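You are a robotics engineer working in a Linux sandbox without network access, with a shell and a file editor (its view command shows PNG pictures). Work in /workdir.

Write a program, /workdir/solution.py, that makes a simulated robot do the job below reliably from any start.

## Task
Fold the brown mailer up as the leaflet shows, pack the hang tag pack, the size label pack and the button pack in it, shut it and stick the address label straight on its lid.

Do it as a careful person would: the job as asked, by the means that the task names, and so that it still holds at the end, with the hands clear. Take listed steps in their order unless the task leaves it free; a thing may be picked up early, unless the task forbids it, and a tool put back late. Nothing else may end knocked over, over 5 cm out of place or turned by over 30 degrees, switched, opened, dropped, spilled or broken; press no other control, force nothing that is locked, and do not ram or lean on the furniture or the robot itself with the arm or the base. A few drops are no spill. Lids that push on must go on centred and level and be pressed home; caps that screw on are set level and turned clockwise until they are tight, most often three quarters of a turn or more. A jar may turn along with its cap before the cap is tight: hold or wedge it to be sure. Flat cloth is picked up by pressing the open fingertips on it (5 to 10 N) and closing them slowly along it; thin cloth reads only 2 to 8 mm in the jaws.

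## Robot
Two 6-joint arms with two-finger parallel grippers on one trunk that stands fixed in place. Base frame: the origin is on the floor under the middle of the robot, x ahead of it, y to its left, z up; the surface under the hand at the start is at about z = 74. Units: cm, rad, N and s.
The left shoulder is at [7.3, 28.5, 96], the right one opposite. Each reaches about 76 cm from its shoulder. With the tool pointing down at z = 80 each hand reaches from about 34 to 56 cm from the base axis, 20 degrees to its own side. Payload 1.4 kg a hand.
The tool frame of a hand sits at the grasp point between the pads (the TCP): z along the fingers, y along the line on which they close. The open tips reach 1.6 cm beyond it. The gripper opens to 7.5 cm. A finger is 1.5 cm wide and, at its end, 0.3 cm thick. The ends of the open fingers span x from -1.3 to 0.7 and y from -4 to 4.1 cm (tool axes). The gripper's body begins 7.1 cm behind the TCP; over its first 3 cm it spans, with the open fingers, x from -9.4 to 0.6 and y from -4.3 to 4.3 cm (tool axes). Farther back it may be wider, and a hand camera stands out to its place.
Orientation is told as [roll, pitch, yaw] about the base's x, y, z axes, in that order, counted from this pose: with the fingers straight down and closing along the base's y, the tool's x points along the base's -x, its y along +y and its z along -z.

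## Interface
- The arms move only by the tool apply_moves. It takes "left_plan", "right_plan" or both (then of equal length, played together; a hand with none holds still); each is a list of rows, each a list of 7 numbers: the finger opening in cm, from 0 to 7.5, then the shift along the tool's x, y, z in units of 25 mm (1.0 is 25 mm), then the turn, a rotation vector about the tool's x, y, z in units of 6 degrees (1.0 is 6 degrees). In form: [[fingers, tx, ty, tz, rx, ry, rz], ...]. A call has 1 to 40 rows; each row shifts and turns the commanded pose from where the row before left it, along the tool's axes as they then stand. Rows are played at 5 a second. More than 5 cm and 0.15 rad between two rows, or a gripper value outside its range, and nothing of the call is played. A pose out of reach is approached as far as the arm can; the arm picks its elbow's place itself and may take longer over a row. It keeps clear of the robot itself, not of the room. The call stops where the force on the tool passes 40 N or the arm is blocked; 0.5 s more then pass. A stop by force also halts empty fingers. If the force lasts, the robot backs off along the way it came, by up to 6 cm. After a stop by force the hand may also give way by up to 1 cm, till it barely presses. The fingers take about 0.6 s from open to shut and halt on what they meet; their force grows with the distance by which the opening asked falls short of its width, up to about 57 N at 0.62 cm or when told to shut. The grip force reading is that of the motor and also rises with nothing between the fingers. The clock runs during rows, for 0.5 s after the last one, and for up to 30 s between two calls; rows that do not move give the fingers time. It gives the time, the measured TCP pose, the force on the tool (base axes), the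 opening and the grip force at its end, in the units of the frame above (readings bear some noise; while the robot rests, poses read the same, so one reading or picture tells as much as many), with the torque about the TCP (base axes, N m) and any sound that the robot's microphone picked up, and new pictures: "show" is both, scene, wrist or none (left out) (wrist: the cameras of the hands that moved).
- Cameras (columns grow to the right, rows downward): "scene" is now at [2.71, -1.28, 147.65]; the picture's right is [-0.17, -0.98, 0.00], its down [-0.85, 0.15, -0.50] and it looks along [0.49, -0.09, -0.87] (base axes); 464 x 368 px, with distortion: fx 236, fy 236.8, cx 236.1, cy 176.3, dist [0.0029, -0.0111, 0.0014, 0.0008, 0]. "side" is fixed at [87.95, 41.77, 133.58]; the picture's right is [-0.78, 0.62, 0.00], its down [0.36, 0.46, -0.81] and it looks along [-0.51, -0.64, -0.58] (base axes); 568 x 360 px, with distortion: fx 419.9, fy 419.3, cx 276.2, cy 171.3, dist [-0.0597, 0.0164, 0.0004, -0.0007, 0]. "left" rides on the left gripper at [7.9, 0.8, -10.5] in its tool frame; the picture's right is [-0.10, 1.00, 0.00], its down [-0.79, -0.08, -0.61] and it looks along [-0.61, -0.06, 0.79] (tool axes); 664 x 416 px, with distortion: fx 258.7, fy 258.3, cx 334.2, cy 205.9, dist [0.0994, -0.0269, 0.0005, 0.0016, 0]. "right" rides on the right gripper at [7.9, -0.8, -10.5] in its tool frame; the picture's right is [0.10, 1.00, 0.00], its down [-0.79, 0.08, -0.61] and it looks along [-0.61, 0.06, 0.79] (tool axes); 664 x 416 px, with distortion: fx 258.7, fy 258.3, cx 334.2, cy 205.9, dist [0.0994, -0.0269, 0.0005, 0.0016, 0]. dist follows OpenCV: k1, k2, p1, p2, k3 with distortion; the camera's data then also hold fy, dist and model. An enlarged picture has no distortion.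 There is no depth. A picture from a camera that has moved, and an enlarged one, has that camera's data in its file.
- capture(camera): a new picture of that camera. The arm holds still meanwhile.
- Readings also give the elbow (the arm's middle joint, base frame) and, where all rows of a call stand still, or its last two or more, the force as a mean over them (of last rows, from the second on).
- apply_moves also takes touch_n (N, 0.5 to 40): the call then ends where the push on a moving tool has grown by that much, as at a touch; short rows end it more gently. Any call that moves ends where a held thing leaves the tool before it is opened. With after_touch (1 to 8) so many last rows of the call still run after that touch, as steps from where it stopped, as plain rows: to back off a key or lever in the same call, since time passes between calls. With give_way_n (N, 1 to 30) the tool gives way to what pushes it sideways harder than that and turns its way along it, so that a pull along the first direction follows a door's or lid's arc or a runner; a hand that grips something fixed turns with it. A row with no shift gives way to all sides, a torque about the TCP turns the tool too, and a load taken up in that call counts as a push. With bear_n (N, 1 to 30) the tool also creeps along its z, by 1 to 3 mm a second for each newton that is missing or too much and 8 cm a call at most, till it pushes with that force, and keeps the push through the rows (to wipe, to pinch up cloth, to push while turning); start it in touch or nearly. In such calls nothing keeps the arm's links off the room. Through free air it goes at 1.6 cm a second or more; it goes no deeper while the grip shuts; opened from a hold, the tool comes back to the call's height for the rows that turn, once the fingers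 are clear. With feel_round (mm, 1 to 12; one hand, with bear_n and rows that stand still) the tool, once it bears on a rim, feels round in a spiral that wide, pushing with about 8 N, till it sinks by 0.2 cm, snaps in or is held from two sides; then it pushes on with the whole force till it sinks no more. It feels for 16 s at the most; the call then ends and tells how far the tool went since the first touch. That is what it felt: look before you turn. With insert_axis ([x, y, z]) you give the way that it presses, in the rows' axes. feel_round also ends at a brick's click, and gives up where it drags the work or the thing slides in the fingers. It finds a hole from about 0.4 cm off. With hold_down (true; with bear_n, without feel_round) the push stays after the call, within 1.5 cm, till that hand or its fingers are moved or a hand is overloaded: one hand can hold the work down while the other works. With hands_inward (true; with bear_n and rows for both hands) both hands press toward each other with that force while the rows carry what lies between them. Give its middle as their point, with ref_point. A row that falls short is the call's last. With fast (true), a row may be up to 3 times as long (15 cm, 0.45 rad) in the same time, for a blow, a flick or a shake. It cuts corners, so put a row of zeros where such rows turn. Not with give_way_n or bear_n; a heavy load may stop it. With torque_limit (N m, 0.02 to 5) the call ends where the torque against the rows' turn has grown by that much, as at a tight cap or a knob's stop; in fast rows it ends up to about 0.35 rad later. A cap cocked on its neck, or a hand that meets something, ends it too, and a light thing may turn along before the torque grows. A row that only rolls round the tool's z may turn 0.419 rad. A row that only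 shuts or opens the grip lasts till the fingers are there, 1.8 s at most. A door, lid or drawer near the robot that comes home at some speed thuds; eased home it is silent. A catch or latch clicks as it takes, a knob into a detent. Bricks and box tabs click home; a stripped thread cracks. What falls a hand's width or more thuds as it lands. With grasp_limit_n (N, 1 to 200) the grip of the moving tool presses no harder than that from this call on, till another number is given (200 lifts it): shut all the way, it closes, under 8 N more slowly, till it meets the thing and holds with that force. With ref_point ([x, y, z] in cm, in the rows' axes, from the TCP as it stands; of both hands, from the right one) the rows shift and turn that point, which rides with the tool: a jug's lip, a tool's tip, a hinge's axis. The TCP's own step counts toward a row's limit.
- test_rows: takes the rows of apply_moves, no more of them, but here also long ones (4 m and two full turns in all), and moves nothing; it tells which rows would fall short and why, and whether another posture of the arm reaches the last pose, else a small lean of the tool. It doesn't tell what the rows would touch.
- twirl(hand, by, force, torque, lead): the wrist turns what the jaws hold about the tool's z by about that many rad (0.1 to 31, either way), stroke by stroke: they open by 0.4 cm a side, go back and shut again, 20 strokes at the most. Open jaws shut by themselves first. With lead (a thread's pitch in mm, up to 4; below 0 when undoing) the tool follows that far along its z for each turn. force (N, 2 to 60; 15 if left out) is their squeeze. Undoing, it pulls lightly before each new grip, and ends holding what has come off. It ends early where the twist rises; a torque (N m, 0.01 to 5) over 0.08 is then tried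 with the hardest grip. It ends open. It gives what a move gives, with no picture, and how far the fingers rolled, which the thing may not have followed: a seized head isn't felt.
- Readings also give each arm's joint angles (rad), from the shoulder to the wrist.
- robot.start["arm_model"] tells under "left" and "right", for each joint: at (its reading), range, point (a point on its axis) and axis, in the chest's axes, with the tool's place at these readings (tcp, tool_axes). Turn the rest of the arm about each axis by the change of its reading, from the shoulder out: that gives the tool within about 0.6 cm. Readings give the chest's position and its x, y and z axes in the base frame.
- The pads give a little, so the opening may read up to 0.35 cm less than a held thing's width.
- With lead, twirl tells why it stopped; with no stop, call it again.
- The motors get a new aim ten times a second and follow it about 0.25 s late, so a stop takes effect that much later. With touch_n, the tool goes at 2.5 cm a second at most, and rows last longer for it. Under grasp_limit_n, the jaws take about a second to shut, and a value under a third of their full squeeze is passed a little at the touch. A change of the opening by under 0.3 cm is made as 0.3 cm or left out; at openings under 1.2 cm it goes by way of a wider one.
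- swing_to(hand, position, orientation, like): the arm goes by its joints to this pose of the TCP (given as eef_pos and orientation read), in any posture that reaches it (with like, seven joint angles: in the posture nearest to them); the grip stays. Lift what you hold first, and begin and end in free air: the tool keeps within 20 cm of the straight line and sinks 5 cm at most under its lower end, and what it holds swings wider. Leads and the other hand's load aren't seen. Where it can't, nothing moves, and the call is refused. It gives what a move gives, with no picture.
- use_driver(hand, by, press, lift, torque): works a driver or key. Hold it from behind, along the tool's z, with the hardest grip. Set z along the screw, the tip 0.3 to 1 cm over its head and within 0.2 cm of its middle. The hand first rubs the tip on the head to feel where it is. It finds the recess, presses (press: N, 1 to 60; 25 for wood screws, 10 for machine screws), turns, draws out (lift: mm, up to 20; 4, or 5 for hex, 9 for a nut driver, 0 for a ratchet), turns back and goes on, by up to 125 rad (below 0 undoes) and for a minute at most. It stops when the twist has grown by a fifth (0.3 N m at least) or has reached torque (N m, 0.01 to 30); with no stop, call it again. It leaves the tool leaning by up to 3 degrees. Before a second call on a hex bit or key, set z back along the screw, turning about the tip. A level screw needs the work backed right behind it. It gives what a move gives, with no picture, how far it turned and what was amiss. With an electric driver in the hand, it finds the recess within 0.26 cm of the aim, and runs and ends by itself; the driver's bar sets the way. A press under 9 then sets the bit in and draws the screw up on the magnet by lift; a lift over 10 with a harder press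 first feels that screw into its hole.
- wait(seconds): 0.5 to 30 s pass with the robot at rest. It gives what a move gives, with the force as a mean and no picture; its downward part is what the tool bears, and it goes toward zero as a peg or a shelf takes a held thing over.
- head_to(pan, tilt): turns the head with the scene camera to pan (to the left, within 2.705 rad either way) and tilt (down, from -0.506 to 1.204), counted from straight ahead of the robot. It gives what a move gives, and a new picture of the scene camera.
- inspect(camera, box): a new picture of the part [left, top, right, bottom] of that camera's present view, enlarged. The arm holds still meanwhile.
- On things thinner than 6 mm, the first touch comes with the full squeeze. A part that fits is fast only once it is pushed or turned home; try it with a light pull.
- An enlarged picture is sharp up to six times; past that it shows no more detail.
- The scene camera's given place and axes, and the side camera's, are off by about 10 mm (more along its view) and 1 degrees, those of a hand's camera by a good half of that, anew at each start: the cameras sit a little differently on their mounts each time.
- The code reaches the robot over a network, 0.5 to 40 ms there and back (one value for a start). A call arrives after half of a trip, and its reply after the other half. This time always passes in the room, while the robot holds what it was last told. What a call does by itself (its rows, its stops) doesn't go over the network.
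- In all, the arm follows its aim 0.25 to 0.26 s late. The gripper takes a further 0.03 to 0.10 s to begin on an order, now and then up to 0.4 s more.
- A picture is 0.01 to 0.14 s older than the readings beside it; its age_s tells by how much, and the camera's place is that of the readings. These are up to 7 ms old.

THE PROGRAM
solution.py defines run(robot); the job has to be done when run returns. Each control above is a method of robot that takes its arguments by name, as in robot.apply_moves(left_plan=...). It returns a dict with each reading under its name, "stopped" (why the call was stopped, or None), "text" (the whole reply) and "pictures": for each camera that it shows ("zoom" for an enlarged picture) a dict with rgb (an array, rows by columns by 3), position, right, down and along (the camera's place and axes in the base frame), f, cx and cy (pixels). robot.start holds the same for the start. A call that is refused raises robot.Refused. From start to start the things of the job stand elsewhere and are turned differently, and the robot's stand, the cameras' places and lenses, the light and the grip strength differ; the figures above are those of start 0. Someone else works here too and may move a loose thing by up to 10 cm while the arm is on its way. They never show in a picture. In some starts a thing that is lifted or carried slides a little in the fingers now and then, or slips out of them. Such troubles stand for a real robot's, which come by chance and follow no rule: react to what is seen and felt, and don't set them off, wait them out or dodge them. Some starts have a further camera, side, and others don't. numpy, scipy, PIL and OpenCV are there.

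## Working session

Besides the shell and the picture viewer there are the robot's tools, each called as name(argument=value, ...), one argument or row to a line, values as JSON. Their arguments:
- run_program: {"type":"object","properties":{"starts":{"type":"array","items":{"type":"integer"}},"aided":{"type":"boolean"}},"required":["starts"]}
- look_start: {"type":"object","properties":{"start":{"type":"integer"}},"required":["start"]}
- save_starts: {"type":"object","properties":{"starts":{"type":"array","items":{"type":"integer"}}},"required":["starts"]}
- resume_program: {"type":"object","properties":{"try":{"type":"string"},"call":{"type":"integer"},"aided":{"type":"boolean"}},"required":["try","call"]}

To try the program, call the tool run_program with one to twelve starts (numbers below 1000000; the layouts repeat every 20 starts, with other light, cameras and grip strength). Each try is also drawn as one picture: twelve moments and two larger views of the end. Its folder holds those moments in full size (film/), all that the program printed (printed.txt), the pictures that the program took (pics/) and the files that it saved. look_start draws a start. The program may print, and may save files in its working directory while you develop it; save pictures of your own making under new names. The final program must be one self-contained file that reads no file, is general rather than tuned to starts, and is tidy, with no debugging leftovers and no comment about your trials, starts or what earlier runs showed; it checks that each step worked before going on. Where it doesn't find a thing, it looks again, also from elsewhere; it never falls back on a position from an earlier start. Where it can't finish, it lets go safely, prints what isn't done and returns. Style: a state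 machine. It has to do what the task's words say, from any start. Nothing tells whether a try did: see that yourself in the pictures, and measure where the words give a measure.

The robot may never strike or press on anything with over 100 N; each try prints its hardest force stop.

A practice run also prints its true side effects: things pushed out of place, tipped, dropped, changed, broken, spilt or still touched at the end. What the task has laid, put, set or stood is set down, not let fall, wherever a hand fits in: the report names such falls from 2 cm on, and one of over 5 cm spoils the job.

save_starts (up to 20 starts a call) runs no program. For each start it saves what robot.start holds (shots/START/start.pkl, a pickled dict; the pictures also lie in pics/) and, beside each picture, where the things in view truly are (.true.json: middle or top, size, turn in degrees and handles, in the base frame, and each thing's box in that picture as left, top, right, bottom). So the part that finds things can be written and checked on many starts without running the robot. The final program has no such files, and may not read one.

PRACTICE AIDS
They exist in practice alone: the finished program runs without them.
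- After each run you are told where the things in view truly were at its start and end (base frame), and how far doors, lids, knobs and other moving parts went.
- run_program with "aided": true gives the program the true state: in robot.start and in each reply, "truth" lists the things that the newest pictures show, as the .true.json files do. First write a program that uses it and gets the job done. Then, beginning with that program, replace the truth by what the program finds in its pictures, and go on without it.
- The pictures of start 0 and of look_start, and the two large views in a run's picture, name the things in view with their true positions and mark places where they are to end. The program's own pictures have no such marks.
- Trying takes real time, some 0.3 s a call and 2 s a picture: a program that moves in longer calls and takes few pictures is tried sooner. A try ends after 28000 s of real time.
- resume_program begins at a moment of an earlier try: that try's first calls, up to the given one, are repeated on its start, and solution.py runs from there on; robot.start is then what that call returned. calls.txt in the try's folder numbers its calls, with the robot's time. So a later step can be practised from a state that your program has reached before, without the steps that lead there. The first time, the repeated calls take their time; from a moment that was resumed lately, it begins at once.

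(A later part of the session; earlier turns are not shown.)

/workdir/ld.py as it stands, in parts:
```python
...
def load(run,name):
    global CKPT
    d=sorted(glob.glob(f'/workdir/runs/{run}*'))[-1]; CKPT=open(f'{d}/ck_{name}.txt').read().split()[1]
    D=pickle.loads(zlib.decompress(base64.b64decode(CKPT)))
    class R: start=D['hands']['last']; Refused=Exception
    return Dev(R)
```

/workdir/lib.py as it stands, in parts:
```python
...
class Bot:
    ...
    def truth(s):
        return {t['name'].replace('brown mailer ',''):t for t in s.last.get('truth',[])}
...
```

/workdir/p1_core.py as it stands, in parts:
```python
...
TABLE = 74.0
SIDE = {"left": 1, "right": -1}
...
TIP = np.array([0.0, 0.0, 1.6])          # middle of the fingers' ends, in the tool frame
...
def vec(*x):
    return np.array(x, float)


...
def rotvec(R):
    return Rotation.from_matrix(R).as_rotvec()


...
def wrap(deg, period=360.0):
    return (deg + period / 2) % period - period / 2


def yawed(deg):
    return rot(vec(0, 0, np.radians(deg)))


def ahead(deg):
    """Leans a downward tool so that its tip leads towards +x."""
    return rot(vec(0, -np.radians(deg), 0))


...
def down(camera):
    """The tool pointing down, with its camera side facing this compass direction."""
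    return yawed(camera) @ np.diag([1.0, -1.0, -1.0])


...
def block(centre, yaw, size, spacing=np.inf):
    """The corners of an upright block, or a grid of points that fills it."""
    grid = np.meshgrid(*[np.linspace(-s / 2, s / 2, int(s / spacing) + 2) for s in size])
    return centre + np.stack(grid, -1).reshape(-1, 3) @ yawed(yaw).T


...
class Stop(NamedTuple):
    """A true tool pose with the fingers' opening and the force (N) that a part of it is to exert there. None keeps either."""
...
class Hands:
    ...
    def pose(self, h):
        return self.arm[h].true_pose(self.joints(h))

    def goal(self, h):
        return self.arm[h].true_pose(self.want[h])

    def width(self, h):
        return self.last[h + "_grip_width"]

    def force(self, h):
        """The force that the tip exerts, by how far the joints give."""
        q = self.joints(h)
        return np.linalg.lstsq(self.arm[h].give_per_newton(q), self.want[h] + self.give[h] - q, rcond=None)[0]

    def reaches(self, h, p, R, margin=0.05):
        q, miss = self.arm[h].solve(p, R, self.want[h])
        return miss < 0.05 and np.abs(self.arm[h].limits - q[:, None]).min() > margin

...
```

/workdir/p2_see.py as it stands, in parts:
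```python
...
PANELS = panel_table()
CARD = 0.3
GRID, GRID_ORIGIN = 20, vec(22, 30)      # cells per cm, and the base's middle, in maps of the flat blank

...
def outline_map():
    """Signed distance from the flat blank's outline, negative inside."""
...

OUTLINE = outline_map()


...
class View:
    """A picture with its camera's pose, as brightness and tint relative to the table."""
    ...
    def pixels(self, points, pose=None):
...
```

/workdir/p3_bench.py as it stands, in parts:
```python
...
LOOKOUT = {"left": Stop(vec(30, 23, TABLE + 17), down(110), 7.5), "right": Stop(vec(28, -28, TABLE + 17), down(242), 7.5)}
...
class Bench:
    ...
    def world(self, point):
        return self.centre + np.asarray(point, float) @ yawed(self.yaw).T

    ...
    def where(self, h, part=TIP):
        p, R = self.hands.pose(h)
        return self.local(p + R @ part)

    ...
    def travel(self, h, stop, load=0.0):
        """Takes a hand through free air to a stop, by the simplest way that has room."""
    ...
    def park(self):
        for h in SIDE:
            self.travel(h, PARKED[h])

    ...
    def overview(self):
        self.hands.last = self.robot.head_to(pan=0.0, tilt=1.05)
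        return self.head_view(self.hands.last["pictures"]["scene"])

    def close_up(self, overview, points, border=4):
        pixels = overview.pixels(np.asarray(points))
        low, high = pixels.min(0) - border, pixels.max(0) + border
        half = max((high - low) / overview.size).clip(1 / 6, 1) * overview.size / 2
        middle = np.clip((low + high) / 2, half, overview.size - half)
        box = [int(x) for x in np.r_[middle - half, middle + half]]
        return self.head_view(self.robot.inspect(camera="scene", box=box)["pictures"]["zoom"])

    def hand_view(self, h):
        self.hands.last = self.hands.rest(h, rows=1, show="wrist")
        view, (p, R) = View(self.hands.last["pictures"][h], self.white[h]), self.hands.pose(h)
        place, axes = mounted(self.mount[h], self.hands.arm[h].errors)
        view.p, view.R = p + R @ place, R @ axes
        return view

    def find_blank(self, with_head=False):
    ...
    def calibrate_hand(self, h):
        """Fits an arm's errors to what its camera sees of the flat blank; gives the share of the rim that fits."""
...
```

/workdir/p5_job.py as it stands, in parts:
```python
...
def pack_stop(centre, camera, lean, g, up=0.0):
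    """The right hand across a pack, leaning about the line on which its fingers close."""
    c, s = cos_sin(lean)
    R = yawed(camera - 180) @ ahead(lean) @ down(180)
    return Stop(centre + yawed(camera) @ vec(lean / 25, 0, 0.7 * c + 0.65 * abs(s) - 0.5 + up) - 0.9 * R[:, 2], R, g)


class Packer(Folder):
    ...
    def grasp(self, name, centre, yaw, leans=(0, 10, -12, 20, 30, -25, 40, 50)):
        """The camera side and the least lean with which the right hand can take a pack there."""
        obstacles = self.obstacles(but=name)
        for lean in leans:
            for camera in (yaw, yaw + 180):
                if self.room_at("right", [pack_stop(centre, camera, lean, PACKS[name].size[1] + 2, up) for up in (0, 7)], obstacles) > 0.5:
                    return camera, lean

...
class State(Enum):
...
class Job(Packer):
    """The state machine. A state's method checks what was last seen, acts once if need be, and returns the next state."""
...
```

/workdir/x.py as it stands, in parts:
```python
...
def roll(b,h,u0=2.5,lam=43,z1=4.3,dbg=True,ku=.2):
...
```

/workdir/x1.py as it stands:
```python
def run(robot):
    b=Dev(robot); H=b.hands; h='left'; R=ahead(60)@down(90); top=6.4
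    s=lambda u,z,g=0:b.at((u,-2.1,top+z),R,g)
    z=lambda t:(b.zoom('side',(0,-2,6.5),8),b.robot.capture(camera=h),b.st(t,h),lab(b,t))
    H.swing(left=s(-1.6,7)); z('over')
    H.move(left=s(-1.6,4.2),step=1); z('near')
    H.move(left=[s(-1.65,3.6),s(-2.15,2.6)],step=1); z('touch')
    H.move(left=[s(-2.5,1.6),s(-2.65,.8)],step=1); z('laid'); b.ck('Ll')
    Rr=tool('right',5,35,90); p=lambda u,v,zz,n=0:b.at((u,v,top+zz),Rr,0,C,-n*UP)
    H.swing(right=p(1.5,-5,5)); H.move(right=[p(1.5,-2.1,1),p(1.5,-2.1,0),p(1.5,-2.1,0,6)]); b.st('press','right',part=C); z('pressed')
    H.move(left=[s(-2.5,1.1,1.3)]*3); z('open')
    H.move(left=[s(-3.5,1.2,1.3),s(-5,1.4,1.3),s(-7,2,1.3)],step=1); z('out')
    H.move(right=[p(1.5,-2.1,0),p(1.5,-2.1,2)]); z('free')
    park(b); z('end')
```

```bash
cd /workdir; cat old/dev.py; cat old/b.sh; cat off.py; cat mon.py; cat topv.py; cat tab.py; ls shots/9 shots/9/pics runs | head -130; python3 -c "
import json
d=json.load(open('shots/9/pics/000_scene.true.json'))
print(d.keys())
for t in d['things']: print(t)
"
```

```text
# ---------------------------------------------------------------- DEV ONLY
import pickle,base64,zlib
np.set_printoptions(precision=2,suppress=True,linewidth=200)
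SHORT={'front wall':'F','back wall':'B','left front ear':'lfe','right front ear':'rfe','left back ear':'lbe','right back ear':'rbe','left outer wall':'lo','left wall top':'lt','left inner wall':'li','right outer wall':'ro','right wall top':'rt','right inner wall':'ri','lid':'lid','tuck flap':'tk','left lid wing':'lw','right lid wing':'rw'}
class Counting:
    def __init__(s,r): s._r=r; s.n=0; s.start=r.start; s.Refused=r.Refused
    def __getattr__(s,k):
        f=getattr(s._r,k)
        def g(**kw):
            if k=='apply_moves' and globals().get('TEST'):
                s.n+=1; t=s._r.test_rows(**{a:v for a,v in kw.items() if a.endswith('_plan')})['text']
                if 'fall short' in t: print('   SHORT',s.n+1,t[t.find('(row'):][:130])
            s.n+=1; r=f(**kw)
            if r.get('stopped'): print('   STOP',s.n,r['stopped'][:260])
            for l in r.get('text','').split('\n'):
                if any(w in l.lower() for w in('sound','heard','click','thud','microph')): print('   SOUND',s.n,l[:90])
            return r
        return g
class Dev(Job):
    def __init__(s,robot):
        ck=globals().get('CKPT'); robot=Counting(robot); s.T={}; s.now={}
        if not ck: Job.__init__(s,robot); s.name=None; return
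        d=pickle.loads(zlib.decompress(base64.b64decode(ck))); s.__dict__.update(d['job']); s.robot=robot; robot.n=d['n']; s.name=d['name']
        s.hands=object.__new__(Hands); s.hands.__dict__.update(d['hands']); s.hands.robot=robot; s.hands.arm={}; s.hands.clicks=0
        for h in SIDE: a=s.hands.arm[h]=object.__new__(Arm); a.__dict__.update(d['arm'][h])
        if 'aim' in d['hands']: s.hands.want=s.hands.__dict__.pop('aim'); s.hands.give={h:np.zeros(6) for h in SIDE}
        if np.abs(vec(*robot.start['right_eef_pos'])-s.hands.last['right_eef_pos']).max()>.3 or np.abs(vec(*robot.start['left_eef_pos'])-s.hands.last['left_eef_pos']).max()>.3:
            s.hands.last=robot.start; print('resynced')
            for h in SIDE: s.hands.resync(h); s.hands.opening[h]=min(7.5,s.hands.width(h))
    def ck(s,name):
        H={k:v for k,v in s.hands.__dict__.items() if k not in('robot','arm')}; H['last']={k:v for k,v in H['last'].items() if k not in('pictures','truth')}
        d=dict(job={k:v for k,v in s.__dict__.items() if k not in('robot','hands')},hands=H,arm={h:a.__dict__ for h,a in s.hands.arm.items()},n=s.robot.n,name=name)
        open(f'ck_{name}.txt','w').write(f"{s.robot.n} "+base64.b64encode(zlib.compress(pickle.dumps(d))).decode())
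    def tr(s,tag='',cams=('scene','side'),use=False):
        T={}
        for c in cams: T.update({t['name'].replace('brown mailer ',''):t for t in s.robot.capture(camera=c).get('truth',[])})
        s.T=T; s.now.update({v:T[k]['now'] for k,v in SHORT.items() if k in T}); t=T.get('brown mailer')
        print('>>',tag,(t['centre'],t['yaw']+90,t['tilt']) if t else '?',' '.join(f"{v}={T[k]['now']:.0f}" for k,v in SHORT.items() if k in T and abs(T[k]['now'])>0.6))
        if use:
            for k in SHORT:
                if k in T: s.folds[k.replace(' wall top',' top').replace(' wall','').replace(' flap','').replace('lid wing','wing')]=T[k]['now']
        if t and use:
            if not hasattr(s,'gauge'): s.gauge=s.centre-vec(*t['centre'][:2],74),s.yaw-t['yaw']-90
            s.centre=vec(*t['centre'][:2],74)+s.gauge[0]; s.yaw=t['yaw']+90+s.gauge[1]
    def st(s,tag,*hs,part=TIP):
        for h in hs or SIDE:
            p,R=s.hands.pose(h); c,Rc=s.hands.goal(h); B=yawed(s.yaw)
            print(tag,h[0],'tip',s.where(h,part),'e',(p+R@part-c-Rc@part)@B,'er %.0f'%np.degrees(np.linalg.norm(rotvec(R@Rc.T))),'f',(s.hands.force(h)@B).round(1),'read',(vec(*s.hands.last[h+'_contact_force'])@B).round(0),'g',s.hands.width(h))
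    def zoom(s,cam='side',p=(0,0,5),rad=14):
        v=View(s.robot.capture(camera=cam)['pictures'][cam],vec(0,0)); P=s.world(p); x,y=v.pixels(P); r=v.focal[0]*rad/np.linalg.norm(P-v.p); rx=r*v.size[0]/v.size[1]
        s.robot.inspect(camera=cam,box=[int(max(0,x-rx)),int(max(0,y-r)),int(min(v.size[0],x+rx)),int(min(v.size[1],y+r))])
    def go(s,h,*a,step=2,options=None,**k): return s.hands.move(step=step,options=options,**{h:s.at(*a,**k)})
    def way(s,h,pts,R,g=None,part=TIP,push=FREE,**k): return s.hands.move(**k,**{h:[s.at(p,R,g,part,push) for p in pts]})
#!/bin/bash
# b.sh exp.py [RUN ckname]
cd /workdir; cat p1_core.py p2_see.py p3_job.py dev.py $1 > solution.py
if [ -n "$2" ]; then d=$(ls -d runs/$2* | tail -1); read n c < <(cat $d/ck_$3.txt; echo); echo "CKPT='$c'" >> solution.py; echo "try $(basename $d) call $n"; fi
python3 -m py_compile solution.py
import pickle
exec(open('/workdir/p1_core.py').read()); exec(open('/workdir/p2_see.py').read()); exec(open('/workdir/p3_job.py').read())
np.set_printoptions(precision=2,suppress=True,linewidth=200)
S=pickle.load(open('/workdir/shots/9/start.pkl','rb'))
class FR: start=S
H=Hands(FR)
import sys,glob,cv2,numpy as np
# mon.py run pattern cols width [i j k...]
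d=sorted(glob.glob(f'/workdir/runs/{sys.argv[1]}*'))[-1]; f=sorted(sum([glob.glob(f'{d}/pics/*{p}*.png') for p in sys.argv[2].split(',')],[]))
cols=int(sys.argv[3]); W=int(sys.argv[4])
if len(sys.argv)>5: f=eval('f['+sys.argv[5]+']') if ':' in sys.argv[5] else [f[int(i)] for i in sys.argv[5:]]
ims=[]
for x in f:
    i=cv2.imread(x); H=int(W*0.66); k=min(W/i.shape[1],H/i.shape[0]); i=cv2.resize(i,None,fx=k,fy=k,interpolation=cv2.INTER_AREA if k<1 else cv2.INTER_CUBIC)
    i=(255*(i/255.)**0.75).astype(np.uint8)
    o=np.zeros((H,W,3),np.uint8); o[:i.shape[0],:i.shape[1]]=i[:H,:W]; cv2.putText(o,x.split('/')[-1][:-4],(3,14),0,.5,(0,0,255),1); ims.append(o)
ims+=[ims[0]*0]*(-len(ims)%cols)
cv2.imwrite('/workdir/v/m.png',np.vstack([np.hstack(ims[r:r+cols]) for r in range(0,len(ims),cols)])); print(d,len(f))
from off import *
ims=[]
for s in range(20):
    S=pickle.load(open(f'shots/{s}/start.pkl','rb')); P=S['pictures']
    x,y=np.mgrid[85:5:-.25,55:-50:-.25]; G=np.dstack([x,y,x*0+74])
    v=View(P['scene'],vec(0,0)); im=sample(v.rgb,v.pixels(G))*v.shows(G)[...,None]
    im=(255*(im/im.max())**.8).astype(np.uint8)[...,::-1].copy()
    for xx in(20,40,60,80): cv2.line(im,(0,int((85-xx)*4)),(420,int((85-xx)*4)),(255,0,0),1)
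    for yy in(-40,-20,0,20,40): cv2.line(im,(int((55-yy)*4),0),(int((55-yy)*4),320),(255,0,0),1)
    cv2.putText(im,str(s),(3,20),0,.7,(0,0,255),2); ims.append(im)
cv2.imwrite('v/g.png',np.vstack([np.hstack(ims[i:i+4]) for i in range(0,20,4)]))
import json,pickle,glob
for i in range(20):
    T={}
    for f in glob.glob(f'shots/{i}/pics/*.true.json'):
        for t in json.load(open(f))['things']: T[t['name']]=t
    s=pickle.load(open(f'shots/{i}/start.pkl','rb'))
    o=f'{i:2d} '
    for n in ['brown mailer','hang tag pack','size label pack','button pack','address label']:
        t=T.get(n)
        o+= f"| {t['centre']} {t['yaw']:.0f} " if t else '| - '
    print(o, T['brown mailer']['size'], [T[n]['size'] for n in ['hang tag pack','size label pack','button pack'] if n in T] if i<3 else '', list(s['pictures']) if len(s['pictures'])<4 else '')
    if i in(12,): print(sorted(T))
runs:
002_start12
003_start12
004_start16
005_start15
006_start15
007_start15
008_start15
009_start15
010_start15
011_start15
012_start12
013_start10
014_start10
015_start12
016_start12
017_start9
018_start9
019_start12
019_start9
020_start9
021_start9
022_start9
023_start9
024_start9
025_start9
026_start9
027_start9
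028_start9
029_start9
030_start9
031_start9
032_start9
033_start9
034_start9
035_start9
036_start9
037_start9
038_start9
039_start9
040_start9
041_start9
042_start9
043_start9
044_start9
045_start9
046_start9
047_start9
048_start9
049_start9
050_start9
051_start9
052_start9
053_start9
054_start9
055_start9
056_start9
057_start9
058_start9
059_start9
060_start9
061_start9
062_start9
063_start9
064_start9
065_start9
066_start9
067_start9
068_start9
069_start9
070_start9
071_start9
072_start9
073_start9
074_start9
075_start9
076_start9
077_start9
078_start9
079_start9
080_start9
081_start9
082_start9
083_start9
084_start9
085_start9
086_start9
087_start9
088_start9
089_start9
090_start9

shots/9:
pics
start.pkl

shots/9/pics:
000_left.json
000_left.png
000_left.true.json
000_right.json
000_right.png
000_right.true.json
000_scene.json
000_scene.png
000_scene.true.json
000_side.json
000_side.png
000_side.true.json
dict_keys(['time_s', 'things'])
{'name': 'brown mailer', 'centre': [39.2, 0.7, 74.1], 'size': [17.6, 11.3, 0.3], 'yaw': -84.0, 'tilt': 0, 'foot_top_z': [74.0, 74.3], 'box': [211, 168, 257, 196]}
{'name': 'hang tag pack', 'centre': [48.7, -31.8, 74.8], 'size': [9.0, 4.5, 1.7], 'yaw': 155.0, 'tilt': 0, 'foot_top_z': [74.0, 75.7], 'box': [303, 159, 319, 175]}
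{'name': 'brown mailer inside', 'top': [39.6, 0.7, 74.3], 'size': [13.2, 8.6], 'yaw': -84.0}
{'name': 'size label pack', 'centre': [55.3, -17.5, 74.8], 'size': [8.0, 4.5, 1.7], 'yaw': -117.0, 'tilt': 0, 'foot_top_z': [74.0, 75.7], 'box': [266, 142, 288, 159]}
{'name': 'button pack', 'centre': [30.2, -20.9, 74.8], 'size': [7.0, 4.2, 1.7], 'yaw': -93.0, 'tilt': 0, 'foot_top_z': [74.0, 75.7], 'box': [280, 198, 301, 212]}
{'name': 'address label', 'centre': [50.1, 25.4, 81.5], 'size': [6.0, 8.0, 0.0], 'yaw': -56.0, 'tilt': 0, 'foot_top_z': [81.5, 81.6], 'box': [161, 137, 180, 157]}
{'name': 'brown mailer left front ear', 'centre': [29.4, 10.7, 74.1], 'handles': [[29.6, 12.7, 74.1]], 'moves': 'turns', 'axis': [0.99, 0.11, 0.0], 'pivot': [29.4, 8.2, 74.1], 'now': -0.0, 'shut_open': [90.0, 0.0], 'box': [199, 197, 213, 212]}
{'name': 'brown mailer left outer wall', 'centre': [37.9, 12.6, 74.1], 'moves': 'turns', 'axis': [0.99, 0.11, 0.0], 'pivot': [38.2, 9.5, 74.1], 'now': -0.0, 'shut_open': [90.0, 0.0], 'box': [195, 170, 212, 198]}
{'name': 'brown mailer left wall top', 'centre': [37.5, 16.1, 74.1], 'moves': 'turns', 'axis': [0.99, 0.11, 0.0], 'pivot': [37.5, 15.7, 74.1], 'now': 0.0, 'shut_open': [90.0, 0.0], 'box': [194, 173, 196, 197]}
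{'name': 'brown mailer right inner wall', 'centre': [41.2, -18.1, 74.1], 'handles': [[41.4, -20.4, 74.1]], 'moves': 'turns', 'axis': [-0.99, -0.11, 0.0], 'pivot': [40.8, -15.0, 74.1], 'now': 0.0, 'shut_open': [90.0, 0.0], 'box': [271, 168, 290, 192]}
{'name': 'brown mailer front wall', 'centre': [30.4, -0.2, 74.1], 'moves': 'turns', 'axis': [-0.11, 0.99, 0.0], 'pivot': [33.5, 0.1, 74.1], 'now': 0.0, 'shut_open': [90.0, 0.0], 'box': [212, 194, 259, 212]}
{'name': 'brown mailer left inner wall', 'centre': [37.1, 19.5, 74.1], 'handles': [[36.9, 21.8, 74.1]], 'moves': 'turns', 'axis': [0.99, 0.11, 0.0], 'pivot': [37.5, 16.4, 74.1], 'now': 0.0, 'shut_open': [90.0, 0.0], 'box': [177, 172, 195, 197]}
{'name': 'brown mailer right front ear', 'centre': [31.7, -11.2, 74.1], 'handles': [[32.3, -13.1, 74.1]], 'moves': 'turns', 'axis': [-0.99, -0.11, 0.0], 'pivot': [31.2, -8.7, 74.1], 'now': -0.0, 'shut_open': [90.0, 0.0], 'box': [256, 194, 271, 209]}
{'name': 'brown mailer right wall top', 'centre': [40.8, -14.7, 74.1], 'moves': 'turns', 'axis': [-0.99, -0.11, 0.0], 'pivot': [40.8, -14.4, 74.1], 'now': 0.0, 'shut_open': [90.0, 0.0], 'box': [270, 168, 275, 192]}
{'name': 'brown mailer right outer wall', 'centre': [40.4, -11.2, 74.1], 'moves': 'turns', 'axis': [-0.99, -0.11, 0.0], 'pivot': [40.1, -8.1, 74.1], 'now': -0.0, 'shut_open': [90.0, 0.0], 'box': [254, 167, 274, 194]}
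{'name': 'brown mailer left back ear', 'centre': [46.6, 12.5, 74.1], 'handles': [[46.0, 14.4, 74.1]], 'moves': 'turns', 'axis': [0.99, 0.11, 0.0], 'pivot': [47.1, 10.1, 74.1], 'now': 0.0, 'shut_open': [90.0, 0.0], 'box': [199, 159, 212, 171]}
```

View /workdir/start0/pics/000_scene.png

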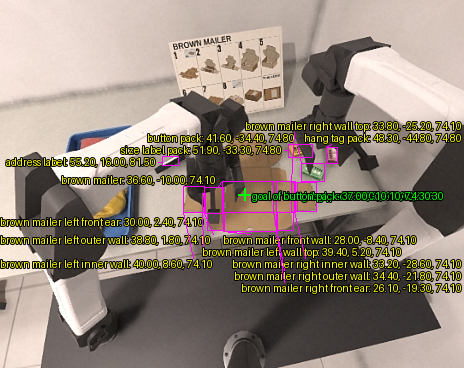

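```bash
cd /workdir; ls runs/090_start9 runs/090_start9/pics | tail -30; ls runs/090_start9/pics | wc -l; du -sh runs; cat runs/090_start9/pics/$(ls runs/090_start9/pics | grep zoom.json | tail -1); tail -5 runs/090_start9/calls.txt; python3 tab.py
```

```text
951_zoom.json
951_zoom.png
952_left.json
952_left.png
953_scene.json
953_scene.png
955_side.json
955_side.png
956_zoom.json
956_zoom.png
957_left.json
957_left.png
958_scene.json
958_scene.png
960_side.json
960_side.png
961_zoom.json
961_zoom.png
962_left.json
962_left.png
963_scene.json
963_scene.png
967_side.json
967_side.png
968_zoom.json
968_zoom.png
969_left.json
969_left.png
970_scene.json
970_scene.png
74
1.2G	runs
{"position": [4.82, 89.31, 158.01], "right": [-0.942, -0.3355, 0.0], "down": [-0.2064, 0.5795, -0.7884], "along": [0.2645, -0.7427, -0.6152], "f": 2876.5, "cx": 379.8, "cy": 217.2, "age_s": 0.029}882 958.6 s swing_to
883 958.6 s capture
884 958.7 s inspect
885 958.7 s capture
886 958.7 s capture
 0 | [36.6, -10.0, 74.1] -100 | [48.3, -44.8, 74.8] -17 | [51.9, -33.3, 74.8] 96 | [41.6, -34.4, 74.8] -129 | [55.2, 16.0, 81.5] -66  [17.6, 11.3, 0.3] [[9.0, 4.5, 1.7], [8.0, 4.5, 1.7], [7.0, 4.2, 1.7]] 
 1 | [36.6, 4.3, 74.1] -87 | [54.5, -18.2, 74.8] 172 | [40.6, -36.2, 74.8] -42 | [58.3, -32.1, 74.8] 170 | [49.5, 27.3, 81.5] -107  [17.6, 11.3, 0.3] [[9.0, 4.5, 1.7], [8.0, 4.5, 1.7], [7.0, 4.2, 1.7]] 
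 2 | [25.5, -2.3, 74.1] -96 | [39.0, -32.9, 74.8] 47 | [52.4, -30.7, 74.8] -74 | [24.0, -33.9, 74.8] -62 | [46.4, 27.2, 81.5] -109  [17.6, 11.3, 0.3] [[9.0, 4.5, 1.7], [8.0, 4.5, 1.7], [7.0, 4.2, 1.7]] 
 3 | [34.1, -11.2, 74.1] -82 | [38.6, -40.7, 74.8] 157 | [51.0, -29.2, 74.8] -43 | [22.4, -32.6, 74.8] -121 | [43.8, 24.6, 81.5] -97  [17.6, 11.3, 0.3]  
 4 | [38.0, -3.7, 74.1] -127 | [46.7, -35.3, 74.8] -75 | [64.9, -29.2, 74.8] 131 | [36.4, -32.3, 74.8] -118 | [52.1, 21.1, 81.5] -96  [17.6, 11.3, 0.3]  
 5 | [33.2, 3.2, 74.1] -105 | [57.9, -18.5, 74.8] -118 | [41.3, -28.3, 74.8] 16 | [28.8, -24.4, 74.8] 23 | [46.8, 27.4, 81.5] -67  [17.6, 11.3, 0.3]  
 6 | [42.5, 4.9, 74.1] -91 | [53.8, -18.3, 74.8] -93 | [64.3, -17.3, 74.8] 109 | [42.9, -37.3, 74.8] -13 | [51.5, 26.0, 81.5] -100  [17.6, 11.3, 0.3]  
 7 | [44.1, 2.3, 74.1] -88 | [51.4, -30.1, 74.8] -30 | [59.5, -17.1, 74.8] -83 | [31.9, -20.0, 74.8] 162 | [60.1, 31.6, 81.5] -116  [17.6, 11.3, 0.3]  
 8 | [39.3, 2.0, 74.1] -83 | [46.1, -33.8, 74.8] -62 | [57.6, -24.2, 74.8] -120 | [67.1, -19.1, 74.8] 32 | [51.5, 24.6, 81.5] -96  [17.6, 11.3, 0.3]  
 9 | [39.2, 0.7, 74.1] -84 | [48.7, -31.8, 74.8] 155 | [55.3, -17.5, 74.8] -117 | [30.2, -20.9, 74.8] -93 | [50.1, 25.4, 81.5] -56  [17.6, 11.3, 0.3]  
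10 | [38.8, 2.1, 74.1] -89 | [52.0, -21.9, 74.8] 55 | [52.2, -33.2, 74.8] 134 | [34.8, -28.5, 74.8] -106 | [56.8, 24.7, 81.5] -63  [17.6, 11.3, 0.3]  
11 | [51.0, -2.3, 74.1] 30 | [46.2, -30.6, 74.8] -24 | [64.8, -24.6, 74.8] -66 | [31.5, -25.2, 74.8] 102 | [58.3, 26.5, 81.5] -90  [17.6, 11.3, 0.3]  
12 | [43.3, 2.2, 74.1] -95 | [50.1, -26.4, 74.8] -69 | [59.8, -18.9, 74.8] 42 | [30.1, -30.5, 74.8] -67 | [50.5, 25.9, 81.5] -54  [17.6, 11.3, 0.3]  
['address label', 'brown mailer', 'brown mailer front wall', 'brown mailer inside', 'brown mailer left inner wall', 'brown mailer right back ear', 'brown mailer right front ear', 'brown mailer right inner wall', 'brown mailer right outer wall', 'brown mailer right wall top', 'button pack', 'hang tag pack', 'label feeder', 'shirt tray', 'size label pack', 'yellow t-shirt']
13 | [26.7, 4.0, 74.1] -95 | [29.6, -31.1, 74.8] 45 | [52.3, -17.0, 74.8] 117 | [38.4, -19.0, 74.8] 73 | [50.3, 24.2, 81.5] -60  [17.6, 11.3, 0.3]  
14 | [41.5, -3.3, 74.1] -79 | [57.6, -28.7, 74.8] -165 | [74.4, -24.7, 74.8] 171 | [37.8, -33.5, 74.8] 111 | [54.2, 25.5, 81.5] -53  [17.6, 11.3, 0.3]  
15 | [31.3, -1.1, 74.1] -94 | [40.5, -29.0, 74.8] -95 | [49.7, -23.5, 74.8] 9 | [56.5, -35.0, 74.8] 73 | [52.9, 27.6, 81.5] -66  [17.6, 11.3, 0.3]  
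16 | [38.9, 0.1, 74.1] -74 | [60.8, -13.8, 74.8] -13 | [53.7, -36.6, 74.8] -85 | [36.2, -25.5, 74.8] -64 | [54.8, 28.9, 81.5] -74  [17.6, 11.3, 0.3]  
17 | [25.3, 1.1, 74.1] -89 | [59.2, -18.5, 74.8] -172 | [46.0, -37.0, 74.8] 10 | [42.9, -21.6, 74.8] 34 | [49.9, 25.8, 81.5] -75  [17.6, 11.3, 0.3]  
18 | [33.7, 3.9, 74.1] -97 | [46.3, -34.6, 74.8] 18 | [53.3, -19.7, 74.8] -31 | [35.5, -38.2, 74.8] -109 | [50.9, 26.5, 81.5] -91  [17.6, 11.3, 0.3]  
19 | [34.7, -0.9, 74.1] -70 | [54.9, -34.7, 74.8] 83 | [45.6, -31.8, 74.8] 4 | [55.1, -15.5, 74.8] 143 | [49.0, 27.0, 81.5] -93  [17.6, 11.3, 0.3]  
```

```bash
cd /workdir; rm -f p3_job.py xl.py x.py x1.py x2.py ld.py
python3 - <<'E'
s=open('p2_see.py').read()
s=s.replace('''OUTLINE = outline_map()
''','''def filled(outline, spacing):
    """Points all over a panel."""
    corners = np.array(outline, np.float32)
    grid = np.mgrid[-12:29:spacing, -22:22.5:spacing].reshape(2, -1).T
    rim = [np.linspace(a, b, int(np.linalg.norm(b - a) / spacing) + 2) for a, b in zip(corners, np.roll(corners, 1, 0))]
    points = np.vstack(rim + [[p] for p in grid if cv2.pointPolygonTest(corners, tuple(p), False) > 0])
    return np.c_[points, np.full(len(points), CARD / 2)]


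OUTLINE = outline_map()
PANEL_POINTS = {name: filled(outline, 1.2) for name, (*_, outline) in PANELS.items()}
''')
s=s.replace('''CARD = 0.3
''','''CARD, WALL_TOP, LID_TOP = 0.3, 6.65, 6.4
''')
s+='''

# ---------------------------------------------------------------- packs, label and table

class Pack(NamedTuple):
    size: np.ndarray
    hue: float               # direction of its tint


PACKS = {"hang tag pack": Pack(vec(9, 4.5, 1.7), 55), "size label pack": Pack(vec(8, 4.5, 1.7), 9.5), "button pack": Pack(vec(7, 4.2, 1.7), -100)}
LABEL, FEEDER, FEEDER_BEHIND = vec(8, 6, 0), vec(11.8, 12, 7.5), 4.4
'''
open('p2_see.py','w').write(s)
E
cat > dev.py <<'E'


# ---------------------------------------------------------------- DEV ONLY
import pickle, base64, zlib, time, traceback
np.set_printoptions(precision=2, suppress=True, linewidth=200)
LOG = open('log.txt', 'w', buffering=1)
def log(*a): print(*a, file=LOG)
def short(n): return ''.join(w[0] for w in n.split()) if ' ' in n else n
def keyof(n): return n.replace('brown mailer ', '').replace(' wall top', ' top').replace(' wall', '').replace(' flap', '').replace('lid wing', 'wing')
def packed_view(v): return dict(png=cv2.imencode('.png', v.rgb)[1], p=v.p, R=v.R, focal=v.focal, middle=v.middle, lens=v.lens, white=v.white)
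class Counting:
    def __init__(s, r): s._r = r; s.n = 0; s.start = r.start; s.Refused = r.Refused; s.truth = {}; s.t = 0
    def __getattr__(s, k):
        f = getattr(s._r, k)
        def g(**kw):
            s.n += 1; r = f(**kw); s.t = r.get('time_s', s.t)
            if r.get('stopped'): log('   STOP', s.n, r['stopped'][:260])
            if r.get('pictures'): s.truth.update({t['name']: t for t in r.get('truth', [])})
            for l in r.get('text', '').split('\n'):
                if any(w in l.lower() for w in ('sound', 'heard', 'click', 'thud', 'microph')): log('   SOUND', s.n, l[:90])
            return r
        return g
class Dev(Job):
    def __init__(s, robot):
        ck = globals().get('CKPT'); robot = Counting(robot); s.gauge = None; s.saved = 0
        if not ck: Job.__init__(s, robot); return
        d = pickle.loads(zlib.decompress(base64.b64decode(ck))); s.__dict__.update(d['job']); s.robot = robot; robot.n = d['n']; s.state = State[s.state]
        s.hands = object.__new__(Hands); s.hands.__dict__.update(d['hands']); s.hands.robot = robot; s.hands.arm = {}
        for h in SIDE: a = s.hands.arm[h] = object.__new__(Arm); a.__dict__.update(d['arm'][h])
    def ck(s):
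        H = {k: v for k, v in s.hands.__dict__.items() if k not in ('robot', 'arm')}; H['last'] = {k: v for k, v in H['last'].items() if k not in ('pictures', 'truth')}
        J = {k: v for k, v in s.__dict__.items() if k not in ('robot', 'hands')}; J['state'] = s.state.name
        d = dict(job=J, hands=H, arm={h: a.__dict__ for h, a in s.hands.arm.items()}, n=s.robot.n)
        open('ck.txt', 'a').write(f"{s.robot.n} {s.state.name} " + base64.b64encode(zlib.compress(pickle.dumps(d))).decode() + '\n')
    def save(s, tag, views, **more):
        s.saved += 1
        pickle.dump(dict(tag=tag, n=s.robot.n, views=[packed_view(v) for v in views], truth=dict(s.robot.truth), gauge=s.gauge, **more), open(f'd{s.robot.n:04d}_{tag}.pkl', 'wb'))
    def st(s, tag, *hs, part=TIP):
        for h in hs or SIDE:
            p, R = s.hands.pose(h); c, Rc = s.hands.goal(h); B = yawed(s.yaw)
            log('  ', s.robot.n, tag, h[0], 'tip', s.where(h, part), 'e', (p + R @ part - c - Rc @ part) @ B, 'er %.0f' % np.degrees(np.linalg.norm(rotvec(R @ Rc.T))), 'f', (s.hands.force(h) @ B).round(1), 'read', (vec(*s.hands.last[h + '_contact_force']) @ B).round(0), 'g', s.hands.width(h))
    def zoom(s, cam='side', p=(0, 0, 5), rad=14):
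        if cam not in s.robot.start['pictures'] and cam == 'side' and not globals().get('CKPT'): cam = 'scene'
        v = View(s.robot.capture(camera=cam)['pictures'][cam], vec(0, 0)); P = s.world(p); x, y = v.pixels(P); r = v.focal[0] * rad / np.linalg.norm(P - v.p); rx = r * v.size[0] / v.size[1]
        s.robot.inspect(camera=cam, box=[int(max(0, x - rx)), int(max(0, y - r)), int(min(v.size[0], x + rx)), int(min(v.size[1], y + r))])
    def set_gauge(s):
        t = s.robot.truth['brown mailer']; s.gauge = vec(*t['centre'][:2], 74), s.centre.copy(), wrap(s.yaw - t['yaw'] - 90)
    def gauged(s, p, yaw):
        t0, c0, dy = s.gauge
        return c0 + yawed(dy) @ (vec(*p) - t0), wrap(yaw + 90 + dy)
E
cat > b.sh <<'E'
#!/bin/bash
# b.sh exp.py [RUN call]
cd /workdir; cat p1_core.py p2_see.py p3_bench.py p4_fold.py p5_job.py dev.py $1 > solution.py
if [ -n "$2" ]; then d=$(ls -d runs/$2* | tail -1); read n st c < <(grep "^$3 " $d/ck.txt | tail -1); echo "CKPT='$c'" >> solution.py; echo "try $(basename $d) call $n $st"; fi
python3 -m py_compile solution.py
E
cat > x_gather.py <<'E'
def run(robot):
    s = Dev(robot); s.centre = vec(35, 0, TABLE)
    t0 = time.process_time()
    s.park(); log('blank', s.find_blank(True), s.centre, s.yaw, s.head_errors)
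    for h in ('right', 'left'):
        sh = s.calibrate_hand(h); log(h, 'share', sh, np.degrees(s.hands.arm[h].errors[:6]), s.hands.arm[h].errors[10:13])
        log('blank', s.find_blank(), s.centre, s.yaw, 'cpu', time.process_time() - t0, 't', s.robot.t)
    s.set_gauge(); s.ck(); log('gauge', s.gauge)
    o = s.overview(); s.save('over', [o], centre=s.centre, yaw=s.yaw); T = dict(s.robot.truth)
    for n in PACKS:
        if n not in T: log('hidden', n); continue
        c, y = s.gauged(T[n]['centre'], T[n]['yaw'] - 90); s.packs[n] = c, y
        s.save('pack', [s.close_up(o, block(c, y, (14, 14, 2)))], name=n)
    if 'address label' in T:
        s.label = s.gauged(T['address label']['centre'], T['address label']['yaw']); s.save('label', [s.close_up(o, block(*s.label, (14, 14, 2)))])
    s.robot.inspect(camera='scene', box=[150, 20, 330, 140])
    for n in list(s.packs):
        f = s.grasp(n, *s.packs[n]); log(n, s.packs[n], f)
        if f:
            s.travel('right', pack_stop(s.packs[n][0], *f, PACKS[n].size[1] + 2, 7)); s.save('hpack', [s.hand_view('right')], name=n)
    s.travel('right', Stop(vec(42, -24, TABLE + 25), down(180), 7.5)); s.save('hsearch', [s.hand_view('right')])
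    s.park()
    if s.label:
        centre, heading = s.label; R = yawed(heading) @ ahead(60) @ down(90)
        st = Stop(centre + yawed(heading) @ vec(-7.8, 0, 7) - R @ TIP, R, 2.6); log('label reach', s.hands.reaches('left', st.p, st.R))
        try: s.travel('left', st); s.save('hlabel', [s.hand_view('left')])
        except Trouble as e: log(e)
    s.travel('left', Stop(vec(38, 24, TABLE + 24), down(180), 7.5)); s.save('hlsearch', [s.hand_view('left')])
    for h in SIDE: s.travel(h, LOOKOUT[h])
    s.save('look', [s.close_up(s.overview(), s.world([(u, v, 0) for *_, o in PANELS.values() for u, v in o]), 10)] + [s.hand_view(h) for h in SIDE], centre=s.centre, yaw=s.yaw, folds=s.folds, changed=())
    log('end cpu', time.process_time() - t0, 't', s.robot.t)
E
./b.sh x_gather.py
cat > off.py <<'E'
import pickle,glob,sys,time,json
for f in ('p1_core','p2_see','p3_bench','p4_fold','p5_job'): exec(compile(open(f'/workdir/{f}.py').read(),f+'.py','exec'))
np.set_printoptions(precision=2,suppress=True,linewidth=200)
def start(n): return pickle.load(open(f'/workdir/shots/{n}/start.pkl','rb'))
def unview(d):
    v=View(dict(rgb=cv2.imdecode(d['png'],1),position=d['p'],right=d['R'][:,0],down=d['R'][:,1],along=d['R'][:,2],f=d['focal'][0],fy=d['focal'][1],cx=d['middle'][0],cy=d['middle'][1],dist=d['lens']),d['white']); return v
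def load(f):
    d=pickle.load(open(f,'rb')); d['views']=[unview(v) for v in d['views']]; d['file']=f; return d
def gauged(g,p,yaw):
    t0,c0,dy=g; return c0+yawed(dy)@(vec(*p)-t0),wrap(yaw+90+dy)
def montage(ims,cols,W,out='/workdir/v/m.png',aspect=.66):
    L=[]
    for i in ims:
        H=int(W*aspect); k=min(W/i.shape[1],H/i.shape[0]); i=cv2.resize(i,None,fx=k,fy=k,interpolation=cv2.INTER_AREA if k<1 else cv2.INTER_CUBIC)
        o=np.zeros((H,W,3),np.uint8); o[:i.shape[0],:i.shape[1]]=i[:H,:W]; L.append(o)
    L+=[L[0]*0]*(-len(L)%cols); cv2.imwrite(out,np.vstack([np.hstack(L[r:r+cols]) for r in range(0,len(L),cols)])[...,::-1])
E
python3 -c "
from off import *
print({k:len(v) for k,v in PANEL_POINTS.items()})"
```

```text
{'base': 189, 'front': 130, 'back': 116, 'lid': 180, 'tuck': 95, 'left front ear': 46, 'left back ear': 46, 'left outer': 81, 'left top': 35, 'left inner': 90, 'left wing': 63, 'right front ear': 50, 'right back ear': 50, 'right outer': 81, 'right top': 26, 'right inner': 94, 'right wing': 58}
```

run_program(
  starts=[9,11],
  aided=true,
)

```text
start 9: the program crashed; ended at 113 s after 95 calls; force stops 0; side effects: none; picture: runs/091_start9/film.png
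truly, at the start (base frame, cm): brown mailer middle [39.2, 0.7, 74.1], turned -84.0 degrees; hang tag pack middle [48.7, -31.8, 74.8], turned 155.0 degrees; brown mailer inside top [39.6, 0.7, 74.3], turned -84.0 degrees; size label pack middle [55.3, -17.5, 74.8], turned -117.0 degrees; button pack middle [30.2, -20.9, 74.8], turned -93.0 degrees; address label middle [50.1, 25.4, 81.5], turned -56.0 degrees; brown mailer left front ear middle [29.4, 10.7, 74.1], turned to -0.0 degrees (shut 90.0, open 0.0); brown mailer left outer wall middle [37.9, 12.6, 74.1], turned to -0.0 degrees (shut 90.0, open 0.0); brown mailer left wall top middle [37.5, 16.1, 74.1], turned to 0.0 degrees (shut 90.0, open 0.0); brown mailer right inner wall middle [41.2, -18.1, 74.1], turned to 0.0 degrees (shut 90.0, open 0.0); brown mailer front wall middle [30.4, -0.2, 74.1], turned to 0.0 degrees (shut 90.0, open 0.0); brown mailer left inner wall middle [37.1, 19.5, 74.1], turned to 0.0 degrees (shut 90.0, open 0.0); brown mailer right front ear middle [31.7, -11.2, 74.1], turned to -0.0 degrees (shut 90.0, open 0.0); brown mailer right wall top middle [40.8, -14.7, 74.1], turned to 0.0 degrees (shut 90.0, open 0.0); brown mailer right outer wall middle [40.4, -11.2, 74.1], turned to -0.0 degrees (shut 90.0, open 0.0); brown mailer left back ear middle [46.6, 12.5, 74.1], turned to 0.0 degrees (shut 90.0, open 0.0)
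truly, at the end (base frame, cm): brown mailer middle [39.2, 0.7, 74.1], turned -84.0 degrees; hang tag pack middle [48.7, -31.8, 74.8], turned 155.0 degrees; brown mailer inside top [39.6, 0.7, 74.3], turned -84.0 degrees; size label pack middle [55.3, -17.5, 74.8], turned -117.0 degrees; button pack middle [30.2, -20.9, 74.8], turned -93.0 degrees; address label middle [50.1, 25.4, 81.5], turned -56.0 degrees; brown mailer right front ear middle [31.7, -11.2, 74.1], turned to -0.0 degrees (shut 90.0, open 0.0); brown mailer right inner wall middle [41.2, -18.1, 74.1], turned to 0.0 degrees (shut 90.0, open 0.0); brown mailer right wall top middle [40.8, -14.7, 74.1], turned to 0.0 degrees (shut 90.0, open 0.0); brown mailer right outer wall middle [40.4, -11.2, 74.1], turned to -0.0 degrees (shut 90.0, open 0.0); brown mailer front wall middle [30.4, -0.2, 74.1], turned to 0.0 degrees (shut 90.0, open 0.0); brown mailer right back ear middle [48.9, -9.3, 74.1], turned to 0.0 degrees (shut 90.0, open 0.0); brown mailer back wall middle [47.9, 1.6, 74.1], turned to -0.0 degrees (shut 90.0, open 0.0); brown mailer left inner wall middle [37.1, 19.5, 74.1], turned to 0.0 degrees (shut 90.0, open 0.0); brown mailer right lid wing middle [57.6, -7.4, 74.1], turned to 0.0 degrees (shut 90.0, open 0.0); brown mailer left wall top middle [37.5, 16.1, 74.1], turned to 0.0 degrees (shut 90.0, open 0.0)
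truly, parts that move: brown mailer left front ear turns from 90 (shut) to 0 (open) degrees: -0 at the start, -0 to -0 on the way, -0 at the end; brown mailer left outer wall turns from 90 (shut) to 0 (open) degrees: -0 at the start, -0 to -0 on the way, -0 at the end; brown mailer left wall top turns from 90 (shut) to 0 (open) degrees: 0 at the start, 0 to 0 on the way, 0 at the end; brown mailer right inner wall turns from 90 (shut) to 0 (open) degrees: 0 at the start, 0 to 0 on the way, 0 at the end; brown mailer front wall turns from 90 (shut) to 0 (open) degrees: 0 at the start, 0 to 0 on the way, 0 at the end; brown mailer left inner wall turns from 90 (shut) to 0 (open) degrees: 0 at the start, 0 to 0 on the way, 0 at the end; brown mailer right front ear turns from 90 (shut) to 0 (open) degrees: -0 at the start, -0 to -0 on the way, -0 at the end; brown mailer right wall top turns from 90 (shut) to 0 (open) degrees: 0 at the start, 0 to 0 on the way, 0 at the end
Traceback (most recent call last):
  File "solution.py", line 1764, in run
    s.travel('right', Stop(vec(42, -24, TABLE + 25), down(180), 7.5)); s.save('hsearch', [s.hand_view('right')])
    ~~~~~~~~^^^^^^^^^^^^^^^^^^^^^^^^^^^^^^^^^^^^^^^^^^^^^^^^^^^^^^^^^
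  File "solution.py", line 692, in travel
    start, end = hands.want[h], hands.solve(h, stop.p, stop.R, hands.want[h])
                                ~~~~~~~~~~~^^^^^^^^^^^^^^^^^^^^^^^^^^^^^^^^^^
  File "solution.py", line 256, in solve
    raise Trouble(f"the {h} hand does not reach {np.round(p, 1)}")
<run_path>.Trouble: the right hand does not reach [ 42. -24.  99.]

start 11: the program ran to its end; ended at 130 s after 111 calls; force stops 0; side effects: none; picture: runs/091_start11/film.png
truly, at the start (base frame, cm): brown mailer middle [51.0, -2.3, 74.1], turned 30.0 degrees; hang tag pack middle [46.2, -30.6, 74.8], turned -24.0 degrees; brown mailer inside top [50.8, -1.9, 74.3], turned 30.0 degrees; size label pack middle [64.8, -24.6, 74.8], turned -66.0 degrees; button pack middle [31.5, -25.2, 74.8], turned 102.0 degrees; address label middle [58.3, 26.5, 81.5], turned -90.0 degrees; brown mailer left lid wing middle [33.5, 7.7, 74.1], turned to 0.0 degrees (shut 90.0, open 0.0); brown mailer left back ear middle [37.1, -0.4, 74.1], turned to 0.0 degrees (shut 90.0, open 0.0); brown mailer lid middle [42.2, 12.8, 74.1], turned to -0.0 degrees (shut 90.0, open 0.0); brown mailer tuck flap middle [38.0, 19.9, 74.1], turned to -0.0 degrees (shut 90.0, open 0.0); brown mailer back wall middle [46.5, 5.3, 74.1], turned to -0.0 degrees (shut 90.0, open 0.0); brown mailer left outer wall middle [40.7, -8.4, 74.1], turned to -0.0 degrees (shut 90.0, open 0.0); brown mailer left wall top middle [37.6, -10.1, 74.1], turned to 0.0 degrees (shut 90.0, open 0.0); brown mailer left inner wall middle [34.7, -11.9, 74.1], turned to 0.0 degrees (shut 90.0, open 0.0); brown mailer right lid wing middle [50.8, 17.9, 74.1], turned to 0.0 degrees (shut 90.0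, open 0.0); brown mailer right back ear middle [56.1, 10.8, 74.1], turned to 0.0 degrees (shut 90.0, open 0.0)
truly, at the end (base frame, cm): brown mailer middle [51.0, -2.3, 74.1], turned 30.0 degrees; hang tag pack middle [46.2, -30.6, 74.8], turned -24.0 degrees; brown mailer inside top [50.8, -1.9, 74.3], turned 30.0 degrees; size label pack middle [64.8, -24.6, 74.8], turned -66.0 degrees; button pack middle [31.5, -25.2, 74.8], turned 102.0 degrees; address label middle [58.3, 26.5, 81.5], turned -90.0 degrees; brown mailer tuck flap middle [38.0, 19.9, 74.1], turned to -0.0 degrees (shut 90.0, open 0.0); brown mailer left lid wing middle [33.5, 7.7, 74.1], turned to 0.0 degrees (shut 90.0, open 0.0); brown mailer lid middle [42.2, 12.8, 74.1], turned to -0.0 degrees (shut 90.0, open 0.0); brown mailer left inner wall middle [34.7, -11.9, 74.1], turned to 0.0 degrees (shut 90.0, open 0.0); brown mailer left wall top middle [37.6, -10.1, 74.1], turned to 0.0 degrees (shut 90.0, open 0.0); brown mailer right lid wing middle [50.8, 17.9, 74.1], turned to 0.0 degrees (shut 90.0, open 0.0); brown mailer left front ear middle [45.9, -15.3, 74.1], turned to -0.0 degrees (shut 90.0, open 0.0); brown mailer left outer wall middle [40.7, -8.4, 74.1], turned to -0.0 degrees (shut 90.0, open 0.0); brown mailer back wall middle [46.5, 5.3, 74.1], turned to -0.0 degrees (shut 90.0, open 0.0); brown mailer left back ear middle [37.1, -0.4, 74.1], turned to 0.0 degrees (shut 90.0, open 0.0)
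truly, parts that move: brown mailer left lid wing turns from 90 (shut) to 0 (open) degrees: 0 at the start, 0 to 0 on the way, 0 at the end; brown mailer left back ear turns from 90 (shut) to 0 (open) degrees: 0 at the start, 0 to 0 on the way, 0 at the end; brown mailer lid turns from 90 (shut) to 0 (open) degrees: -0 at the start, -0 to -0 on the way, -0 at the end; brown mailer tuck flap turns from 90 (shut) to 0 (open) degrees: -0 at the start, -0 to -0 on the way, -0 at the end; brown mailer back wall turns from 90 (shut) to 0 (open) degrees: -0 at the start, -0 to -0 on the way, -0 at the end; brown mailer left outer wall turns from 90 (shut) to 0 (open) degrees: -0 at the start, -0 to -0 on the way, -0 at the end; brown mailer left wall top turns from 90 (shut) to 0 (open) degrees: 0 at the start, 0 to 0 on the way, 0 at the end; brown mailer left inner wall turns from 90 (shut) to 0 (open) degrees: 0 at the start, 0 to 0 on the way, 0 at the end
```

```bash
cd /workdir; cat runs/091_start9/log.txt runs/091_start11/log.txt; python3 -c "
from off import *
ims=[]
for f in sorted(glob.glob('runs/091_start11/d*.pkl')):
    d=load(f); print(f)
    ims+=[v.rgb for v in d['views']]
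montage(ims,4,440)
"
```

```text
blank 1.0 [40.12  2.   74.  ] 6.862338672291809 [-0.06  0.15  0.38 -0.01  0.02 -0.01]
right share 0.9789935050339906 [ 0.45  1.06 -1.26 -4.15 -1.04  0.45] [-0.04  0.8   0.48]
blank 1.0 [40.13  1.98 74.  ] 6.87761101050965 cpu 2.455827219 t 52.5
left share 0.9883511782820197 [-0.45  0.42 -1.15  5.71  1.25 -0.08] [ 3.25  0.63 -0.14]
blank 1.0 [40.13  1.98 74.  ] 6.865920122128294 cpu 4.770977508 t 99.1
gauge (array([39.2,  0.7, 74. ]), array([40.13,  1.98, 74.  ]), np.float64(0.8659201221283013))
hang tag pack (array([ 50.12, -30.37,  74.8 ]), np.float64(155.86592012212827)) (np.float64(155.86592012212827), 0)
size label pack (array([ 56.5 , -15.97,  74.8 ]), np.float64(-116.1340798778717)) (np.float64(-116.1340798778717), 10)
button pack (array([ 31.45, -19.75,  74.8 ]), np.float64(-92.1340798778717)) (np.float64(-92.1340798778717), 0)
blank 1.0 [50.72 -2.24 74.  ] 120.2354773661736 [-0.01  0.45  0.84 -0.    0.   -0.  ]
right share 0.9672611189061712 [ 0.05  0.3  -0.94 -1.04  1.03  1.  ] [-0.34  0.4   0.29]
blank 1.0 [50.73 -2.23 74.  ] 120.244920069873 cpu 2.4024747900000003 t 51.1
left share 0.9683060013046727 [ 0.2   0.7  -0.51  0.35  0.18  1.35] [0.84 0.14 0.47]
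blank 1.0 [50.73 -2.23 74.  ] 120.23935484670864 cpu 4.625441250000001 t 96.6
gauge (array([51. , -2.3, 74. ]), array([50.73, -2.23, 74.  ]), np.float64(0.23935484670863616))
hang tag pack (array([ 46.04, -30.55,  74.8 ]), np.float64(-23.760645153291364)) (np.float64(156.23935484670864), 0)
size label pack (array([ 64.62, -24.47,  74.8 ]), np.float64(-65.76064515329136)) None
button pack (array([ 31.32, -25.21,  74.8 ]), np.float64(102.23935484670864)) (np.float64(102.23935484670864), 0)
label reach True
end cpu 6.17733712 t 130.2
runs/091_start11/d0081_over.pkl
runs/091_start11/d0082_pack.pkl
runs/091_start11/d0083_pack.pkl
runs/091_start11/d0084_pack.pkl
runs/091_start11/d0085_label.pkl
runs/091_start11/d0089_hpack.pkl
runs/091_start11/d0092_hpack.pkl
runs/091_start11/d0095_hsearch.pkl
runs/091_start11/d0100_hlabel.pkl
runs/091_start11/d0103_hlsearch.pkl
runs/091_start11/d0111_look.pkl
```

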